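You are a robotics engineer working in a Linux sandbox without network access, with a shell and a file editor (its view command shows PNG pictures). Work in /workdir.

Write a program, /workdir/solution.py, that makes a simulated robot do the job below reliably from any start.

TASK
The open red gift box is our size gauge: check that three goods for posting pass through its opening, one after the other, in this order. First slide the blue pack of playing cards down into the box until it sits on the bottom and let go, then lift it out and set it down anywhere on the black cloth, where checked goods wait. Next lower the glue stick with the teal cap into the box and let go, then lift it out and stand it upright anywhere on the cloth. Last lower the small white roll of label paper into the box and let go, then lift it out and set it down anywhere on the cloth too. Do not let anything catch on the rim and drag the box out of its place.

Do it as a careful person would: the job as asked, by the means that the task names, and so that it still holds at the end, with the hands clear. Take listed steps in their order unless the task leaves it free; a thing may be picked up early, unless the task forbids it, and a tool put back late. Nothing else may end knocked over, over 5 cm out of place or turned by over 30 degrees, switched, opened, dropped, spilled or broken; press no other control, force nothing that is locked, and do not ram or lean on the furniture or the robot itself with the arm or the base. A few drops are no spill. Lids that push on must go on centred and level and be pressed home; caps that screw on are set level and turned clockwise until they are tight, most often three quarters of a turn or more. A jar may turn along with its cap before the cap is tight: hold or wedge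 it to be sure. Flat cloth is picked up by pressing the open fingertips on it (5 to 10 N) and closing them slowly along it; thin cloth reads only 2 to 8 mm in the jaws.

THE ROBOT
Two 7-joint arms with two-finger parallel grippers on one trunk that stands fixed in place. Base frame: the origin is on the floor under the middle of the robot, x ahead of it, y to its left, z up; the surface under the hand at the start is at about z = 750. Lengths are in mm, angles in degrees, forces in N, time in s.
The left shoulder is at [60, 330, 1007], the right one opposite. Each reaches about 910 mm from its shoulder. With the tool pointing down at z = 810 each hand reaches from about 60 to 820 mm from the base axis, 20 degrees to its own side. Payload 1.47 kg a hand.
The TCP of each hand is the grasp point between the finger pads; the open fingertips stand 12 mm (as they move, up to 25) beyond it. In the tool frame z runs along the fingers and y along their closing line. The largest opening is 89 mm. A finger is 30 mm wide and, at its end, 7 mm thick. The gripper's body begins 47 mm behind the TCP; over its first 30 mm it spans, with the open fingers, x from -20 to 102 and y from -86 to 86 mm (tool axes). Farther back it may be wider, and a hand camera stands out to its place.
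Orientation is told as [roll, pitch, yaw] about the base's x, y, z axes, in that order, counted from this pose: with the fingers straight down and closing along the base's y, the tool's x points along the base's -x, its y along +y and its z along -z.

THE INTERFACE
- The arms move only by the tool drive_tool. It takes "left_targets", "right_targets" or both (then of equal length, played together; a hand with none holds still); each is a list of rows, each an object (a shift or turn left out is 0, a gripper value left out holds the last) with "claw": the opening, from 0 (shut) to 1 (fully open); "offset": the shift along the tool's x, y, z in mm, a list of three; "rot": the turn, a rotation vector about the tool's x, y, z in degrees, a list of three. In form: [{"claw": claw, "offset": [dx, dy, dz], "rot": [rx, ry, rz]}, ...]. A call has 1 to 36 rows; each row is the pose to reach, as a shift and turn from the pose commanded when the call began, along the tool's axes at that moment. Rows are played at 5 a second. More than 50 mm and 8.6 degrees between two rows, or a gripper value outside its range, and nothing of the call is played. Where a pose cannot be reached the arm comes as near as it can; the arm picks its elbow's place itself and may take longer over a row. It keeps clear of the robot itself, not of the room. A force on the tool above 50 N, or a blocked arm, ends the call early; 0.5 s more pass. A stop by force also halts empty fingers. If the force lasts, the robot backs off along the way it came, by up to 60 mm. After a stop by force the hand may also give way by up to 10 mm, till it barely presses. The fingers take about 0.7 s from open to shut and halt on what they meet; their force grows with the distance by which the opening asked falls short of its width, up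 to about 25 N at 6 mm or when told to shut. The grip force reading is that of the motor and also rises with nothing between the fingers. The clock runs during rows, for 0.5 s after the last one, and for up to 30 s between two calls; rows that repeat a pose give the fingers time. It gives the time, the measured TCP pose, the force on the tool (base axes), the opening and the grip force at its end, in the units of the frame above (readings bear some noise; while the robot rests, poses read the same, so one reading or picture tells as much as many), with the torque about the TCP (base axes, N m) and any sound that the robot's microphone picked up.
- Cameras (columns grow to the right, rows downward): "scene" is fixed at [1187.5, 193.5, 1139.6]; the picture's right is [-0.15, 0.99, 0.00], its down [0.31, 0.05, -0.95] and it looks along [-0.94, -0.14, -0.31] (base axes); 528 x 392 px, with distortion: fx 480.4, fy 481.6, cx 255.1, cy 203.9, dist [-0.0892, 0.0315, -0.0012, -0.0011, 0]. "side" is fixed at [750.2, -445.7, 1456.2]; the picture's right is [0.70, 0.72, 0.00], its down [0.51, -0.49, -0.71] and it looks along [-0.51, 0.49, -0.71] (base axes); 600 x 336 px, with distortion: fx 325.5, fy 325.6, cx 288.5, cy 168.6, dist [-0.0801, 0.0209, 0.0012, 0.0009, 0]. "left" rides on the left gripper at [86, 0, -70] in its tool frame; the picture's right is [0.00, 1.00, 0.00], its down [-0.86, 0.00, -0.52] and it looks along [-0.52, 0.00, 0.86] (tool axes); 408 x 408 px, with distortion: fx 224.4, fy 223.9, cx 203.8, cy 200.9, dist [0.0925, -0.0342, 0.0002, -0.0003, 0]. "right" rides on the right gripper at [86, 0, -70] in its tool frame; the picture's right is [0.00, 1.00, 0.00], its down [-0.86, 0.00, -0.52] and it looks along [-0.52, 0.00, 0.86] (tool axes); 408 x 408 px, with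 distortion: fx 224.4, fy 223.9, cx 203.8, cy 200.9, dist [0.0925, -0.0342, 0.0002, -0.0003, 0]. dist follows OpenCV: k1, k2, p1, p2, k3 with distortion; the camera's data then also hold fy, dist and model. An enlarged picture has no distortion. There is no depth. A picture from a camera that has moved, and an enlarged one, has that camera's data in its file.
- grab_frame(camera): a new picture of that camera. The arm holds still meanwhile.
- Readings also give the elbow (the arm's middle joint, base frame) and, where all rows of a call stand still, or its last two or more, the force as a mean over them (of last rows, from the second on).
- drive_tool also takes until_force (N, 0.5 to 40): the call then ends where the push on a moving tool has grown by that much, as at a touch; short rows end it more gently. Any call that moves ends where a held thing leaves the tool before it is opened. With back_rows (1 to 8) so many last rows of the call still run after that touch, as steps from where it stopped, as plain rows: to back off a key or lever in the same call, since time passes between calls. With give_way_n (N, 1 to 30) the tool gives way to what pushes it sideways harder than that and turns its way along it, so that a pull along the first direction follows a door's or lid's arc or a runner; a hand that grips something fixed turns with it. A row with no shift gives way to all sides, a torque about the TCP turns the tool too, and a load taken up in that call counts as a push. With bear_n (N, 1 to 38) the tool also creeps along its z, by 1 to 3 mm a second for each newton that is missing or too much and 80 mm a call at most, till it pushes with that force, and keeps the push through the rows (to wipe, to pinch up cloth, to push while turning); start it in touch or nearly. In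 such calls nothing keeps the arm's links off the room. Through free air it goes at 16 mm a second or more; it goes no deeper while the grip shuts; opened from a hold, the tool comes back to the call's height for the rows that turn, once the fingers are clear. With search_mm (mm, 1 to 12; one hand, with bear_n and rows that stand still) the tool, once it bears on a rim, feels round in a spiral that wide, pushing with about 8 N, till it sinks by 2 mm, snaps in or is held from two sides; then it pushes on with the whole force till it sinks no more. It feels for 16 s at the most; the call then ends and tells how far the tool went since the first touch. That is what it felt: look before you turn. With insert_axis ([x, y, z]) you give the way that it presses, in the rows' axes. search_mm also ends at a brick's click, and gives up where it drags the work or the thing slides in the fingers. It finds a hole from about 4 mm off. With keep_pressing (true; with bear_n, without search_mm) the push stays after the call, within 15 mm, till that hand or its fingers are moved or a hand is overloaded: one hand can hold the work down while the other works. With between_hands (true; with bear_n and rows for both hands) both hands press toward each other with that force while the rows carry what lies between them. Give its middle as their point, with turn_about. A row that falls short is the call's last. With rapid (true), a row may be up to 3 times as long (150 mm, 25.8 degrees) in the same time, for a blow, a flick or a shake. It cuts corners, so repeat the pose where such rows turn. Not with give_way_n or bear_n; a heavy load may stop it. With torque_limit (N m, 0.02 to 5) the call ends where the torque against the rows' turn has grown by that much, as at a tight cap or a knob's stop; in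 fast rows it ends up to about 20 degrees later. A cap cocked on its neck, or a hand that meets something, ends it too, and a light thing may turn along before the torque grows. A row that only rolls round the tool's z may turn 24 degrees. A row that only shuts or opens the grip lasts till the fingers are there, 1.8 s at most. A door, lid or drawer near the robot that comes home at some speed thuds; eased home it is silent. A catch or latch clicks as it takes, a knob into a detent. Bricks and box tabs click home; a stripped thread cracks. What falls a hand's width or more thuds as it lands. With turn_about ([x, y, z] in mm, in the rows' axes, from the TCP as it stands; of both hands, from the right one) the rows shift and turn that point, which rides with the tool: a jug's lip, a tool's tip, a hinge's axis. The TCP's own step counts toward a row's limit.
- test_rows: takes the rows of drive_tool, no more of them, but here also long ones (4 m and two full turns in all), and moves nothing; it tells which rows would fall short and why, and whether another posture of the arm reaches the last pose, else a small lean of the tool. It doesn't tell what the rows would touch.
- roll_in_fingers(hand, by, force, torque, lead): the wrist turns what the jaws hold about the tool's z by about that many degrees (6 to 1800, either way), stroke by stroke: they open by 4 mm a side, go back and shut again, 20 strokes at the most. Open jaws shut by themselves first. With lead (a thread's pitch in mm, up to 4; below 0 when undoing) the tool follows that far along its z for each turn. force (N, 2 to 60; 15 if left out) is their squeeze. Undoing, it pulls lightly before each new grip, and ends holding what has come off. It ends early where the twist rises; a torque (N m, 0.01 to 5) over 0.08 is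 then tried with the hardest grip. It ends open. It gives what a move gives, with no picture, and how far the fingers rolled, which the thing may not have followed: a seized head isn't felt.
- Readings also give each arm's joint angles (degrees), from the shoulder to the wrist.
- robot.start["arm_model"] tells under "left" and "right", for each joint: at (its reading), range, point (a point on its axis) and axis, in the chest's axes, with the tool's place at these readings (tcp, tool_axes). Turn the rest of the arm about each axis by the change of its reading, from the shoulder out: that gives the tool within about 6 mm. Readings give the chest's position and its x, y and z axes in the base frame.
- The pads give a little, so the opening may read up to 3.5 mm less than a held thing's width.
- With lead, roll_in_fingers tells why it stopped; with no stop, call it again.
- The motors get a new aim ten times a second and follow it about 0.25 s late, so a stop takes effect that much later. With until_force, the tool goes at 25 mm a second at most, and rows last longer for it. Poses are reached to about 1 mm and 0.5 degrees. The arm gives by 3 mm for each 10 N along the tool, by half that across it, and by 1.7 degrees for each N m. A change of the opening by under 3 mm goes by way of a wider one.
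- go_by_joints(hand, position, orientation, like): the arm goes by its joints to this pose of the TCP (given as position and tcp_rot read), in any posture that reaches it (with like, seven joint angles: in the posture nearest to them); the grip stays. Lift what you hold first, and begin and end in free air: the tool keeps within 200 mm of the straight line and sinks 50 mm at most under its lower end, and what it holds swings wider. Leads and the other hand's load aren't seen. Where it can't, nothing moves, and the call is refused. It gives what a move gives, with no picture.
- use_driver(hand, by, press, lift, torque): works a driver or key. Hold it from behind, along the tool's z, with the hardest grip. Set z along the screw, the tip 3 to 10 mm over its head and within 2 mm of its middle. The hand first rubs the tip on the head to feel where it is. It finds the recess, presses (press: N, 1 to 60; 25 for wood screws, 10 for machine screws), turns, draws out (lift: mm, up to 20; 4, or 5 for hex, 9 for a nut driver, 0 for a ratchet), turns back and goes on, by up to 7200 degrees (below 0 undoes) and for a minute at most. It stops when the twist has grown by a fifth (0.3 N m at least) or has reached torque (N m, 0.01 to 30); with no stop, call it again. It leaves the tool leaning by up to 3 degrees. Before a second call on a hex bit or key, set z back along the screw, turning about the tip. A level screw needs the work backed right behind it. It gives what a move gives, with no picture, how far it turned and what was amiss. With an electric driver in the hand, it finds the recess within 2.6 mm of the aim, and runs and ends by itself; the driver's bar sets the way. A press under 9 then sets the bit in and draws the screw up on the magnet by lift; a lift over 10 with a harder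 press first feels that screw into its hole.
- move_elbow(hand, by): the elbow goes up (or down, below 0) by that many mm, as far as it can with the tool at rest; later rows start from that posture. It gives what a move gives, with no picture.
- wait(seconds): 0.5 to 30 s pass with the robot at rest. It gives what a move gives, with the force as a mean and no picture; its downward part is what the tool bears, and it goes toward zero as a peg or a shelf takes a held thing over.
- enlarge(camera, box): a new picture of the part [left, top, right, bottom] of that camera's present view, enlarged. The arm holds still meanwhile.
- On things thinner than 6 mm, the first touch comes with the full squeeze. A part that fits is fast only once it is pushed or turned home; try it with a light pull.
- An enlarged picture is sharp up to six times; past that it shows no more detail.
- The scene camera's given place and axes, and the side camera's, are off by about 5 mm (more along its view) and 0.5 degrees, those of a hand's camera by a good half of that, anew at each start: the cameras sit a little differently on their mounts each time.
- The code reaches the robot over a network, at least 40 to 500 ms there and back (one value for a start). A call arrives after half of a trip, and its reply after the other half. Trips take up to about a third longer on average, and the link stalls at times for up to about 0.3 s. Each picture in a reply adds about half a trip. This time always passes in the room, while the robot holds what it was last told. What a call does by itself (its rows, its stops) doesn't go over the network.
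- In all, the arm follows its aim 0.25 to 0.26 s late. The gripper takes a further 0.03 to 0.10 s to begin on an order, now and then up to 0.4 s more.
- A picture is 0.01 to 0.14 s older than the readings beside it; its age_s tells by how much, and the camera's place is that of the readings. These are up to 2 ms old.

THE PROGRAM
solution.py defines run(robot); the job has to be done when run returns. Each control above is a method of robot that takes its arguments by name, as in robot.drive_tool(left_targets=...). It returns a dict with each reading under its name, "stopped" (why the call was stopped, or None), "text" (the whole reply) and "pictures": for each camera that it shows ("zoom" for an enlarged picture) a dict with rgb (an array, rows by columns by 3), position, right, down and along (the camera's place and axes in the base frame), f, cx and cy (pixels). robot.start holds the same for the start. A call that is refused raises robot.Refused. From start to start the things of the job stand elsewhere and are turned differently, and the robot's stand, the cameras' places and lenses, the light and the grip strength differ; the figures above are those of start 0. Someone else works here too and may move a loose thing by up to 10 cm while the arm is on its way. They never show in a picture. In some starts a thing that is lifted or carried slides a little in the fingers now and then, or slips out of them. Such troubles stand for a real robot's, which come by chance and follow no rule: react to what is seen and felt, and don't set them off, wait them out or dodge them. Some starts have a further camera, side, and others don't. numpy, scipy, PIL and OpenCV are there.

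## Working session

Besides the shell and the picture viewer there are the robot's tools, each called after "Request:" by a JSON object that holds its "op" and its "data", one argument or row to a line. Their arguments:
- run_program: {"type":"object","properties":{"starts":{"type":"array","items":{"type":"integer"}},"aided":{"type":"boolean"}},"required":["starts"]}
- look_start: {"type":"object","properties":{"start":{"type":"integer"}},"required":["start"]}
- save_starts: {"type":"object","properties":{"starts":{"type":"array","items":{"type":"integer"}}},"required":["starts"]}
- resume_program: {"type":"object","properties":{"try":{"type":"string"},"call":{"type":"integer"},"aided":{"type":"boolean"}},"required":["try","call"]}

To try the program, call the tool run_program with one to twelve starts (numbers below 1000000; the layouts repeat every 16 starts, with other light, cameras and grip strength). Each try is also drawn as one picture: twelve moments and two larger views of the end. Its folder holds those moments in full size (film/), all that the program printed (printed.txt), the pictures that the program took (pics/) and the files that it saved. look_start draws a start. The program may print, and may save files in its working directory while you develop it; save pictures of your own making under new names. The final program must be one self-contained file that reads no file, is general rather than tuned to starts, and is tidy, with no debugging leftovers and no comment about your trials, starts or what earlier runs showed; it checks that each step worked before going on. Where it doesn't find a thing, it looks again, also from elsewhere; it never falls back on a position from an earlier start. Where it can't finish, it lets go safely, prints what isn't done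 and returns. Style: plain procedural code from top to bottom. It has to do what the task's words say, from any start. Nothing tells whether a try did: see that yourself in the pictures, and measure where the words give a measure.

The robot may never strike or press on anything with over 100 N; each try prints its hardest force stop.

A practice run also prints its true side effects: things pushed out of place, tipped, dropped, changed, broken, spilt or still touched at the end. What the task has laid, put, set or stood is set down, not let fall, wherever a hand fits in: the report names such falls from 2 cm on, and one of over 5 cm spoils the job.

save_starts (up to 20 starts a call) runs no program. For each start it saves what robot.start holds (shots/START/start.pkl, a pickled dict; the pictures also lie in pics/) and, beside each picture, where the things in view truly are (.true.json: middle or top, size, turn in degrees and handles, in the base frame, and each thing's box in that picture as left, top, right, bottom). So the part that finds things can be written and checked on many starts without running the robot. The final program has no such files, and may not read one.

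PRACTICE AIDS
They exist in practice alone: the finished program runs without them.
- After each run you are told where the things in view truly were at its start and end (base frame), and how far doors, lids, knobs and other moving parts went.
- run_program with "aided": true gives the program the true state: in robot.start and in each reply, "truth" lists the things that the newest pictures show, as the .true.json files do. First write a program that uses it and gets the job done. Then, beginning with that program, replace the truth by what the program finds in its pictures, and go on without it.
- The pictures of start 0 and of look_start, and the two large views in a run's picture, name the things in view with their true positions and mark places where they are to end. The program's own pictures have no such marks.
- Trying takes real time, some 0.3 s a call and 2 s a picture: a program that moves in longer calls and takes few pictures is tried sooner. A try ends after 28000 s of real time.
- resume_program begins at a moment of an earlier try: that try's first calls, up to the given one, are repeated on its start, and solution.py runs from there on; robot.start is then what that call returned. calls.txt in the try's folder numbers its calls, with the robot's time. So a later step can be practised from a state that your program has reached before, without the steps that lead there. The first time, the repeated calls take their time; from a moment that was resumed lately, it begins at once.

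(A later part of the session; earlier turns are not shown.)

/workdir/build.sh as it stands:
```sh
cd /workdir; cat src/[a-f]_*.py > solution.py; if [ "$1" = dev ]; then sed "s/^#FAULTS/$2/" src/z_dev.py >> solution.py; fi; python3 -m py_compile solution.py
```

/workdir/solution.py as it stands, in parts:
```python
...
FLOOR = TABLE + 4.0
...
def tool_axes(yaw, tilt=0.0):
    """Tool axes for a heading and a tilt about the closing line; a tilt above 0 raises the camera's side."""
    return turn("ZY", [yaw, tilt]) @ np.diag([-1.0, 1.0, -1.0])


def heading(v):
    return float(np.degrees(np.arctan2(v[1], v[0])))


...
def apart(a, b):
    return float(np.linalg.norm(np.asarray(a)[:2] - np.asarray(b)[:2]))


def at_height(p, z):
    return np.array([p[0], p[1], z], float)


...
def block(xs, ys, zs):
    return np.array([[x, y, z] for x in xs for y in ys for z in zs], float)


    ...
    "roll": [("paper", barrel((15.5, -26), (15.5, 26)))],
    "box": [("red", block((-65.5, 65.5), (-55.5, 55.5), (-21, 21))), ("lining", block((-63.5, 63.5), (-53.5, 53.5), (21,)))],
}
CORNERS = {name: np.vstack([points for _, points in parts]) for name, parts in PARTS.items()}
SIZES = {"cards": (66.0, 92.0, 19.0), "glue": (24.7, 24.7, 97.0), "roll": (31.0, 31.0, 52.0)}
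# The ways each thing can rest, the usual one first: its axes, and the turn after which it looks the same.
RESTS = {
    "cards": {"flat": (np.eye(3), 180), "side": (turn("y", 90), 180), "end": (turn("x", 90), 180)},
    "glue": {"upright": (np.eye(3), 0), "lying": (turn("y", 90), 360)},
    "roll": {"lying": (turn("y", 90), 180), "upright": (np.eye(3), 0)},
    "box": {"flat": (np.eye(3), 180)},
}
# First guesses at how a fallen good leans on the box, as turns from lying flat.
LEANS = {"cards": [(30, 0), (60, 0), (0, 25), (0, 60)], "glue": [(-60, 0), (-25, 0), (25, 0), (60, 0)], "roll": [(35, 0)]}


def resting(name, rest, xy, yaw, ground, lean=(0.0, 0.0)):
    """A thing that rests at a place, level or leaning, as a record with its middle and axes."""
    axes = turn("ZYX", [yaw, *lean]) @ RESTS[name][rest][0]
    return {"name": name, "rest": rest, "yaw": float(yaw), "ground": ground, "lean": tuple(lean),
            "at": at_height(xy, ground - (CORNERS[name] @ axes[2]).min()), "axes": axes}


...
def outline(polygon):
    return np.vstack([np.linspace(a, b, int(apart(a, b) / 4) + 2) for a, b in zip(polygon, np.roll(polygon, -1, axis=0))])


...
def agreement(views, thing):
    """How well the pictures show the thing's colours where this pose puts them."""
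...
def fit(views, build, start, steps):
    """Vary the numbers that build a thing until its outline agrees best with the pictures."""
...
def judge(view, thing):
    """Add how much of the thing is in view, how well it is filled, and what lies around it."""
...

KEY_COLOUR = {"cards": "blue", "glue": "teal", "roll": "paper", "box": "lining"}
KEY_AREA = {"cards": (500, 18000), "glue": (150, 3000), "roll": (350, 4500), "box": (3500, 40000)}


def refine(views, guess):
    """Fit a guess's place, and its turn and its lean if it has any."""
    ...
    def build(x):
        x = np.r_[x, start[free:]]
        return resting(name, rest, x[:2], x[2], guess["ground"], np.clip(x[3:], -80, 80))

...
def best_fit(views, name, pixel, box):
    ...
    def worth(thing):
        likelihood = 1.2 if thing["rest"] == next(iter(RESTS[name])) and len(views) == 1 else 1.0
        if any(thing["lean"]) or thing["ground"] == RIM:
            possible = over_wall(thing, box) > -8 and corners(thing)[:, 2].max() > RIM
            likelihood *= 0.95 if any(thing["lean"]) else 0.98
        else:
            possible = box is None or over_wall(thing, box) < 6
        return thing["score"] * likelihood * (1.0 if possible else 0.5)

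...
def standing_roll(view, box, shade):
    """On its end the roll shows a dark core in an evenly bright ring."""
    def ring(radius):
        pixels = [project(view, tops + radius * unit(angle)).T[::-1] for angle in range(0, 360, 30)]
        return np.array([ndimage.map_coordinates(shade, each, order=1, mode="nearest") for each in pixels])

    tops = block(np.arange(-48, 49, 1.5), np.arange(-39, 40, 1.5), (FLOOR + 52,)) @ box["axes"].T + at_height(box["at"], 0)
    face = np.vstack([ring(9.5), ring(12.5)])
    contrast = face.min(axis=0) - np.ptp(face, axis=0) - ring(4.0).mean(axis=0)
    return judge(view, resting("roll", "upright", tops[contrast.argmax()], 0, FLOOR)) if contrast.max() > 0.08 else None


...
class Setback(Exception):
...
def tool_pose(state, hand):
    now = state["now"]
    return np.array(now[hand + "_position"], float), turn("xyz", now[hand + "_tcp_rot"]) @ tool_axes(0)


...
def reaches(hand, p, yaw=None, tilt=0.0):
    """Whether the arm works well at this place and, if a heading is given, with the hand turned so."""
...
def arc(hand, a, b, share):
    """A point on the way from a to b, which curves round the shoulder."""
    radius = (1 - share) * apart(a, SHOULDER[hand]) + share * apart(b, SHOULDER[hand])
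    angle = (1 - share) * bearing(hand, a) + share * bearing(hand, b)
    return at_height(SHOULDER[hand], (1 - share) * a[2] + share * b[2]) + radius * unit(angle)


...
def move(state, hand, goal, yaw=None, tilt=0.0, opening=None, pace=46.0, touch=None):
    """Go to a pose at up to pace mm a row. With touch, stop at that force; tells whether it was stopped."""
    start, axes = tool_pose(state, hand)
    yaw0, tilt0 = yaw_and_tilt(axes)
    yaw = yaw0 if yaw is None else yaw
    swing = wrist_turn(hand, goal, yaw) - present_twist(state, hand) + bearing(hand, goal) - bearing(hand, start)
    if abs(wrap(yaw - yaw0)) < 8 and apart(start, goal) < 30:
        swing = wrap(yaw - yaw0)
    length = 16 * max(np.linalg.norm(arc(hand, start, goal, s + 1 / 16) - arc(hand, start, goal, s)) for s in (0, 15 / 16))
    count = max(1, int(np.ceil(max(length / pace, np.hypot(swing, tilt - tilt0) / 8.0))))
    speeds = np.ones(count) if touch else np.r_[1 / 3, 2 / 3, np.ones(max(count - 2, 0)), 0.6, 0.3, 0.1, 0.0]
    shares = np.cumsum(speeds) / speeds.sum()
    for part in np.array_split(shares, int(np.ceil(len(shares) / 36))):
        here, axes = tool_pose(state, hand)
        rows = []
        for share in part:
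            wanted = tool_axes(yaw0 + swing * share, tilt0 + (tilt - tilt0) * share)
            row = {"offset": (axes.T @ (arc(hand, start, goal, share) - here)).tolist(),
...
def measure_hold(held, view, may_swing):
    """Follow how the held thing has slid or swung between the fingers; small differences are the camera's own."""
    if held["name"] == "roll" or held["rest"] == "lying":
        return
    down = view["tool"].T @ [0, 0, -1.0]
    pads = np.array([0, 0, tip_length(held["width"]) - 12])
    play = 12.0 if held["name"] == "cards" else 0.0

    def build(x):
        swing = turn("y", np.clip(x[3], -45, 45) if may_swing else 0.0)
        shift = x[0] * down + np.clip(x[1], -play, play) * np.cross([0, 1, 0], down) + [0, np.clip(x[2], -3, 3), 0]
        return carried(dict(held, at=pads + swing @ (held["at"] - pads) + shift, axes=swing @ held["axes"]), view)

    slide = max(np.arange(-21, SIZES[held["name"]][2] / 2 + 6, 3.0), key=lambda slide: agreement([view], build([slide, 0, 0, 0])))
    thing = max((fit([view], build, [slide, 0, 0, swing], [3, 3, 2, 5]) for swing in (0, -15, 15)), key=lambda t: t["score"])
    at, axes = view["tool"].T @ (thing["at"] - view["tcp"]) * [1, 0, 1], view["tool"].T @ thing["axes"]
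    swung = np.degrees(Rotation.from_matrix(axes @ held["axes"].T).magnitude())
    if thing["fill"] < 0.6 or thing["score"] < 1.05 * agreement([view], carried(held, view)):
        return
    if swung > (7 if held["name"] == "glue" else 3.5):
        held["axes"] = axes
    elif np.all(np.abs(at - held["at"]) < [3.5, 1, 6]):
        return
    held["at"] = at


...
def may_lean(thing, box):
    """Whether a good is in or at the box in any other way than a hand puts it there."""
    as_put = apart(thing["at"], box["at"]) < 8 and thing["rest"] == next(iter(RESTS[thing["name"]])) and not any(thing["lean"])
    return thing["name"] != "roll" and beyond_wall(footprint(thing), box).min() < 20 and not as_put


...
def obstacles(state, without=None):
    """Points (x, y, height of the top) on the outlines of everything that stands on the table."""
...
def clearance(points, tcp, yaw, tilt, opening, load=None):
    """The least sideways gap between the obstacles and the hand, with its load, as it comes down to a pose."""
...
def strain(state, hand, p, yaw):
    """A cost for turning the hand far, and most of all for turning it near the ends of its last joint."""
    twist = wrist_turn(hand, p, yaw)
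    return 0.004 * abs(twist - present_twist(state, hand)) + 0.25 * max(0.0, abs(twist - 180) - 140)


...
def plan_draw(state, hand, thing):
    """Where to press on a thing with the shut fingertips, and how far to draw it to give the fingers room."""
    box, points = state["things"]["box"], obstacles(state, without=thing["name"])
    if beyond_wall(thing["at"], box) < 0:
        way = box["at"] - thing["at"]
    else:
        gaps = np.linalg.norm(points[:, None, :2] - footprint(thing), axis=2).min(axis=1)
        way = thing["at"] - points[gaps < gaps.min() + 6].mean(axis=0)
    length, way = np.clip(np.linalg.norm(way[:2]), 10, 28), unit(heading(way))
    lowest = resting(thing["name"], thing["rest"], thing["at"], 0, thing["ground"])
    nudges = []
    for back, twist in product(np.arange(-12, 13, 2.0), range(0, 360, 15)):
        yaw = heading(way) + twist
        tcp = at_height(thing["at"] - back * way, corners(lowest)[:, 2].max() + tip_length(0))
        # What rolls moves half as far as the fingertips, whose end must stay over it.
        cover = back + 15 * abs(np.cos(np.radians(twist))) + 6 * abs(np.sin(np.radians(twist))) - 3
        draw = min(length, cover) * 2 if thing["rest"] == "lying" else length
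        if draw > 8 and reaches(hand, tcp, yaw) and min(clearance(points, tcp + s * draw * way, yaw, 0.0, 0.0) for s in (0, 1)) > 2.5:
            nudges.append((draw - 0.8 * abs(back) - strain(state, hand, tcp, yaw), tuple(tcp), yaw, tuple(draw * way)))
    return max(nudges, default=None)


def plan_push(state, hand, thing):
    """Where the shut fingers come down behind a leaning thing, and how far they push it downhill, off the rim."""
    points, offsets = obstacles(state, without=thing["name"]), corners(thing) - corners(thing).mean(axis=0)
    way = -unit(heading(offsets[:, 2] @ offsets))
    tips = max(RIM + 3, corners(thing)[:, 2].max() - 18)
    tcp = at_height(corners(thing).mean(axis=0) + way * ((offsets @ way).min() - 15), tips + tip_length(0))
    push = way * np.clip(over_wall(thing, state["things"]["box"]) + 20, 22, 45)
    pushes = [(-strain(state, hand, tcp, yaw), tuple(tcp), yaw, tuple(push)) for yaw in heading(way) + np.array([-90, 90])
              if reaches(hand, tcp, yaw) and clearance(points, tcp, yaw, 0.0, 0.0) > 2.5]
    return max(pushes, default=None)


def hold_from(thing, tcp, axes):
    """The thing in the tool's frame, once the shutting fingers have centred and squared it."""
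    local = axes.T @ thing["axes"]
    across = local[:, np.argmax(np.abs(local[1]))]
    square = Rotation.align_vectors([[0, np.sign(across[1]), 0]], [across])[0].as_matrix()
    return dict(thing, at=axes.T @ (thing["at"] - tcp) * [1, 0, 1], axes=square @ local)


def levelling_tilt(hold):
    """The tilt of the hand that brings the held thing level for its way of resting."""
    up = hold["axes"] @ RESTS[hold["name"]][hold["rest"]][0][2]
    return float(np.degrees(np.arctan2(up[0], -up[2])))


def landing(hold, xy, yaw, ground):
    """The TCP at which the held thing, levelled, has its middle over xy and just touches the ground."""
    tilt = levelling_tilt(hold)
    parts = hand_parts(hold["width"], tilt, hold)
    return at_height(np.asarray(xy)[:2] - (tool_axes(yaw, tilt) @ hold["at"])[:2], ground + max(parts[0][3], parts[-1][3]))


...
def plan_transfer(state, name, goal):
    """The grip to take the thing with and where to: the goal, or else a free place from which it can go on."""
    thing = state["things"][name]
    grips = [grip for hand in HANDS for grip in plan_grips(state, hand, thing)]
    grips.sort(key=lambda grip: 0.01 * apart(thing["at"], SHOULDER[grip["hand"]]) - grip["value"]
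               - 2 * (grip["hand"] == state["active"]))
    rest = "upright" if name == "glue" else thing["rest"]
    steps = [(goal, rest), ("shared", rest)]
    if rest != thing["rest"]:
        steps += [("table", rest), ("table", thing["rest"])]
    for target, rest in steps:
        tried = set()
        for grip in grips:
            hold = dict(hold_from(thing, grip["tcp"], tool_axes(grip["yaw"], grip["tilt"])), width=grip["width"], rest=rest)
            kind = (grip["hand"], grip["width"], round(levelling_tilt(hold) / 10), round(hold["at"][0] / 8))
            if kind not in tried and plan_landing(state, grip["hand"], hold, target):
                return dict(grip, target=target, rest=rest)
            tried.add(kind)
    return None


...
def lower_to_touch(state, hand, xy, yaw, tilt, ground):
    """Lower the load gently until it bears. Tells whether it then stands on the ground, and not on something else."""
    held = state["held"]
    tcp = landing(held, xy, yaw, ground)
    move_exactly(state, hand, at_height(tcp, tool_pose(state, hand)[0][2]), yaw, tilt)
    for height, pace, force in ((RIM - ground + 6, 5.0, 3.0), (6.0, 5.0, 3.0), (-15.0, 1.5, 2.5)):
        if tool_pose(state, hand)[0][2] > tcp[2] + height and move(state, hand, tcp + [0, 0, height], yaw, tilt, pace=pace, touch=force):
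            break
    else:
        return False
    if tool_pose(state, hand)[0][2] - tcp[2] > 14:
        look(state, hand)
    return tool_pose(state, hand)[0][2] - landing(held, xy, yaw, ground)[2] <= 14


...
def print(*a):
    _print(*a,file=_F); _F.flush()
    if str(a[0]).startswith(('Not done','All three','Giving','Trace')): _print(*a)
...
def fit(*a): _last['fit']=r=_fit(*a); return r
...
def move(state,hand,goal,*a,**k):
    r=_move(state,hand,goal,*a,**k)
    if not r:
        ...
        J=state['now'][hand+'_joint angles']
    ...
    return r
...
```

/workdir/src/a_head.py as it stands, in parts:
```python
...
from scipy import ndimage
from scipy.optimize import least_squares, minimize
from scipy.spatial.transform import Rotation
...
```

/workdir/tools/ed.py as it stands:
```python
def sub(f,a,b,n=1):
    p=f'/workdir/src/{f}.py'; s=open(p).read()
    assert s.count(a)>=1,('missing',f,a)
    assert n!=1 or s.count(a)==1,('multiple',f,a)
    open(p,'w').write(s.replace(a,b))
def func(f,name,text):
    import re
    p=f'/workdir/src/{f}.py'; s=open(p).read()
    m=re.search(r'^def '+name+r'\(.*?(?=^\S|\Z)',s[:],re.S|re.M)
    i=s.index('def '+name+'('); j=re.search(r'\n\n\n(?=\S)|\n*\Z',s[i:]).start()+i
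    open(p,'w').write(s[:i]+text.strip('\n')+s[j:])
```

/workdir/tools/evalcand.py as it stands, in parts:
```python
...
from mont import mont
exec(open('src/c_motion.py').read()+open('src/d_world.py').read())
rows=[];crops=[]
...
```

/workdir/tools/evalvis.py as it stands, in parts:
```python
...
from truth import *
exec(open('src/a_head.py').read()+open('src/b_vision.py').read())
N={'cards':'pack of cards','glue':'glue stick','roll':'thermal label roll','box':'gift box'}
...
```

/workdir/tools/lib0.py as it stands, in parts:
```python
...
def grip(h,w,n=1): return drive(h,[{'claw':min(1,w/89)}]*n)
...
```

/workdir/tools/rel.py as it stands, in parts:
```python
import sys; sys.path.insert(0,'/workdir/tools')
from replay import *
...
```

```bash
cd /workdir && cat > /tmp/fix2.py <<'EOF'
import sys; sys.path.insert(0,'/workdir/tools')
from ed import *
sub('a_head','''    "box": [("red", block((-65.5, 65.5), (-55.5, 55.5), (-21, 21))), ("lining", block((-63.5, 63.5), (-53.5, 53.5), (21,)))],
''','''    "box": [("red", block((-65.5, 65.5), (-55.5, 55.5), (-21, 21))),
            ("lining", block((-63.5, 63.5), (-53.5, 53.5), (21,)))],
''')
sub('a_head','''LEANS = {"cards": [(30, 0), (60, 0), (0, 25), (0, 60)], "glue": [(-60, 0), (-25, 0), (25, 0), (60, 0)], "roll": [(35, 0)]}
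''','''LEANS = {
    "cards": [(30, 0), (60, 0), (0, 25), (0, 60)],
    "glue": [(-60, 0), (-25, 0), (25, 0), (60, 0)],
    "roll": [(35, 0)],
}
# The colour that gives each thing away, and the least and most of it that a view shows, in square mm.
KEY_COLOUR = {"cards": "blue", "glue": "teal", "roll": "paper", "box": "lining"}
KEY_AREA = {"cards": (500, 18000), "glue": (150, 3000), "roll": (350, 4500), "box": (3500, 40000)}
''')
sub('b_vision','''KEY_COLOUR = {"cards": "blue", "glue": "teal", "roll": "paper", "box": "lining"}
KEY_AREA = {"cards": (500, 18000), "glue": (150, 3000), "roll": (350, 4500), "box": (3500, 40000)}


''','')
sub('a_head','''    return np.vstack([np.linspace(a, b, int(apart(a, b) / 4) + 2) for a, b in zip(polygon, np.roll(polygon, -1, axis=0))])
''','''    edges = zip(polygon, np.roll(polygon, -1, axis=0))
    return np.vstack([np.linspace(a, b, int(apart(a, b) / 4) + 2) for a, b in edges])
''')
sub('b_vision','''    return judge(view, resting("roll", "upright", tops[contrast.argmax()], 0, FLOOR)) if contrast.max() > 0.08 else None
''','''    if contrast.max() <= 0.08:
        return None
    return judge(view, resting("roll", "upright", tops[contrast.argmax()], 0, FLOOR))
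''')
sub('b_vision','''    tops = block(np.arange(-48, 49, 1.5), np.arange(-39, 40, 1.5), (FLOOR + 52,)) @ box["axes"].T + at_height(box["at"], 0)
''','''    tops = block(np.arange(-48, 49, 1.5), np.arange(-39, 40, 1.5), (52,)) @ box["axes"].T + at_height(box["at"], FLOOR)
''')
sub('c_motion','''    length = 16 * max(np.linalg.norm(arc(hand, start, goal, s + 1 / 16) - arc(hand, start, goal, s)) for s in (0, 15 / 16))
''','''    way = np.array([arc(hand, start, goal, share) for share in np.linspace(0, 1, 17)])
    length = 16 * np.linalg.norm(np.diff(way, axis=0), axis=1).max()
''')
sub('d_world','''    slide = max(np.arange(-21, SIZES[held["name"]][2] / 2 + 6, 3.0), key=lambda slide: agreement([view], build([slide, 0, 0, 0])))
    thing = max((fit([view], build, [slide, 0, 0, swing], [3, 3, 2, 5]) for swing in (0, -15, 15)), key=lambda t: t["score"])
''','''    slides = np.arange(-21, SIZES[held["name"]][2] / 2 + 6, 3.0)
    slide = max(slides, key=lambda slide: agreement([view], build([slide, 0, 0, 0])))
    fits = [fit([view], build, [slide, 0, 0, swing], [3, 3, 2, 5]) for swing in (0, -15, 15)]
    thing = max(fits, key=lambda thing: thing["score"])
''')
sub('d_world','''    as_put = apart(thing["at"], box["at"]) < 8 and thing["rest"] == next(iter(RESTS[thing["name"]])) and not any(thing["lean"])
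''','''    as_put = apart(thing["at"], box["at"]) < 8 and thing["rest"] == USUAL_REST[thing["name"]] and not any(thing["lean"])
''')
sub('a_head','''# The ways each thing can rest, the usual one first: its axes, and the turn after which it looks the same.''',
'''# The ways each thing can rest: its axes, and the turn after which it looks the same.''')
sub('a_head','''# First guesses at how''','''USUAL_REST = {"cards": "flat", "glue": "upright", "roll": "lying", "box": "flat"}
# First guesses at how''')
sub('b_vision','thing["rest"] == next(iter(RESTS[name])) and','thing["rest"] == USUAL_REST[name] and')
sub('e_plan','''        if draw > 8 and reaches(hand, tcp, yaw) and min(clearance(points, tcp + s * draw * way, yaw, 0.0, 0.0) for s in (0, 1)) > 2.5:
''','''        ends = (tcp, tcp + draw * way)
        if draw > 8 and reaches(hand, tcp, yaw) and min(clearance(points, end, yaw, 0.0, 0.0) for end in ends) > 2.5:
''')
sub('e_plan','''        cover = back + 15 * abs(np.cos(np.radians(twist))) + 6 * abs(np.sin(np.radians(twist))) - 3
        draw = min(length, cover) * 2 if''','''        overlap = back + 15 * abs(np.cos(np.radians(twist))) + 6 * abs(np.sin(np.radians(twist))) - 3
        draw = min(length, overlap) * 2 if''')
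sub('e_plan','''    pushes = [(-strain(state, hand, tcp, yaw), tuple(tcp), yaw, tuple(push)) for yaw in heading(way) + np.array([-90, 90])
''','''    pushes = [(-strain(state, hand, tcp, yaw), tuple(tcp), yaw, tuple(push))
              for yaw in heading(way) + np.array([-90, 90])
''')
sub('e_plan','''    return at_height(np.asarray(xy)[:2] - (tool_axes(yaw, tilt) @ hold["at"])[:2], ground + max(parts[0][3], parts[-1][3]))
''','''    offset = tool_axes(yaw, tilt) @ hold["at"]
    return at_height(np.asarray(xy)[:2] - offset[:2], ground + max(parts[0][3], parts[-1][3]))
''')
sub('e_plan','''            hold = dict(hold_from(thing, grip["tcp"], tool_axes(grip["yaw"], grip["tilt"])), width=grip["width"], rest=rest)
''','''            hold = hold_from(thing, grip["tcp"], tool_axes(grip["yaw"], grip["tilt"]))
            hold.update(width=grip["width"], rest=rest)
''')
sub('f_job','''        if tool_pose(state, hand)[0][2] > tcp[2] + height and move(state, hand, tcp + [0, 0, height], yaw, tilt, pace=pace, touch=force):
''','''        stage = tcp + [0, 0, height]
        if tool_pose(state, hand)[0][2] > stage[2] and move(state, hand, stage, yaw, tilt, pace=pace, touch=force):
''')
sub('f_job','''        tcp = landing(held, xy, yaw, ground)
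        if abs(levelling_tilt(held) - tilt) > 1 or clearance(obstacles(state), tcp, yaw, tilt, held["width"] + 12, held) < 1:
''','''        gap = clearance(obstacles(state), landing(held, xy, yaw, ground), yaw, tilt, held["width"] + 12, held)
        if abs(levelling_tilt(held) - tilt) > 1 or gap < 1:
''')
EOF
python3 /tmp/fix2.py && sh build.sh && awk 'length>120 {print FILENAME": "FNR": "length}' solution.py; wc -l solution.py
cat > tools/unused.py <<'EOF'
import ast,sys,builtins
src=open('/workdir/solution.py').read(); t=ast.parse(src)
loads={n.id for n in ast.walk(t) if isinstance(n,ast.Name) and isinstance(n.ctx,ast.Load)}
glob=set()
for n in t.body:
    if isinstance(n,(ast.FunctionDef,ast.ClassDef)): glob.add(n.name)
    elif isinstance(n,ast.Assign): glob|={x.id for tt in n.targets for x in ast.walk(tt) if isinstance(x,ast.Name)}
    elif isinstance(n,(ast.Import,ast.ImportFrom)): glob|={(a.asname or a.name) for a in n.names}
print('unused globals',glob-loads)
for f in [n for n in t.body if isinstance(n,ast.FunctionDef)]:
    st={n.id for n in ast.walk(f) if isinstance(n,ast.Name) and isinstance(n.ctx,ast.Store)}|{a.arg for n in ast.walk(f) if isinstance(n,ast.arguments) for a in n.args+n.kwonlyargs+[x for x in (n.vararg,n.kwarg) if x]}|{n.name for n in ast.walk(f) if isinstance(n,(ast.FunctionDef,ast.ExceptHandler)) and n is not f and n.name}
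    ld={n.id for n in ast.walk(f) if isinstance(n,ast.Name) and isinstance(n.ctx,ast.Load)}
    if st-ld-{'_'}: print(f.name,'unused',st-ld-{'_'})
    if ld-st-glob-set(dir(builtins)): print(f.name,'UNDEFINED',ld-st-glob-set(dir(builtins)))
    if st&glob: print(f.name,'shadows',st&glob)
EOF
python3 tools/unused.py
```

```text
1341 solution.py
unused globals {'run', 'least_squares'}
```

```bash
cd /workdir && sed -i 's/from scipy.optimize import least_squares, minimize/from scipy.optimize import minimize/' src/a_head.py && sh build.sh && python3 tools/unused.py && cp solution.py /workdir/clean_024.py.txt && tail -45 solution.py
```

```text
unused globals {'run'}
    return [name for name in GOODS if not rests_at(state, name, "cloth")]


def patiently(step, state):
    """Begin a step anew after a setback, twice at the most."""
    for _ in range(2):
        try:
            return step(state)
        except Setback as setback:
            print("Setback:", setback)
    return step(state)


# ---------------------------------------------------------------- the job

def run(robot):
    state = {"robot": robot, "now": robot.start, "things": {}, "held": None, "active": None, "mount": {}, "tone": {},
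             "map": np.full(GRID.shape[:2], UNSEEN, np.uint8), "trodden": [], "doubted": None, "cramped": set()}
    steps, checked = [(name, goal) for name in GOODS for goal in ("box", "cloth")], False
    try:
        for hand in HANDS:
            take_in(state, view_of(state, hand, robot.start["pictures"][hand]))
        patiently(find_all, state)
        for _ in range(3):
            while steps:
                bring(state, *steps[0])
                steps.pop(0)
            steps = [(name, "cloth") for name in patiently(astray, state)]
            checked = not steps
            if checked:
                break
    except (Setback, robot.Refused) as trouble:
        print("Giving up:", trouble)
    try:
        put_away_safely(state)
        for hand in HANDS:
            rise(state, hand, TABLE + 220)
    except (Setback, robot.Refused) as trouble:
        print("Not done: lifting the hands clear;", trouble)
    for name, goal in steps:
        print("Not done: bringing", WORDS[name], "to the", goal)
    if checked:
        print("All three goods have passed through the box and wait on the cloth.")
    elif not steps:
        print("Not done: the last check of the cloth")
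```

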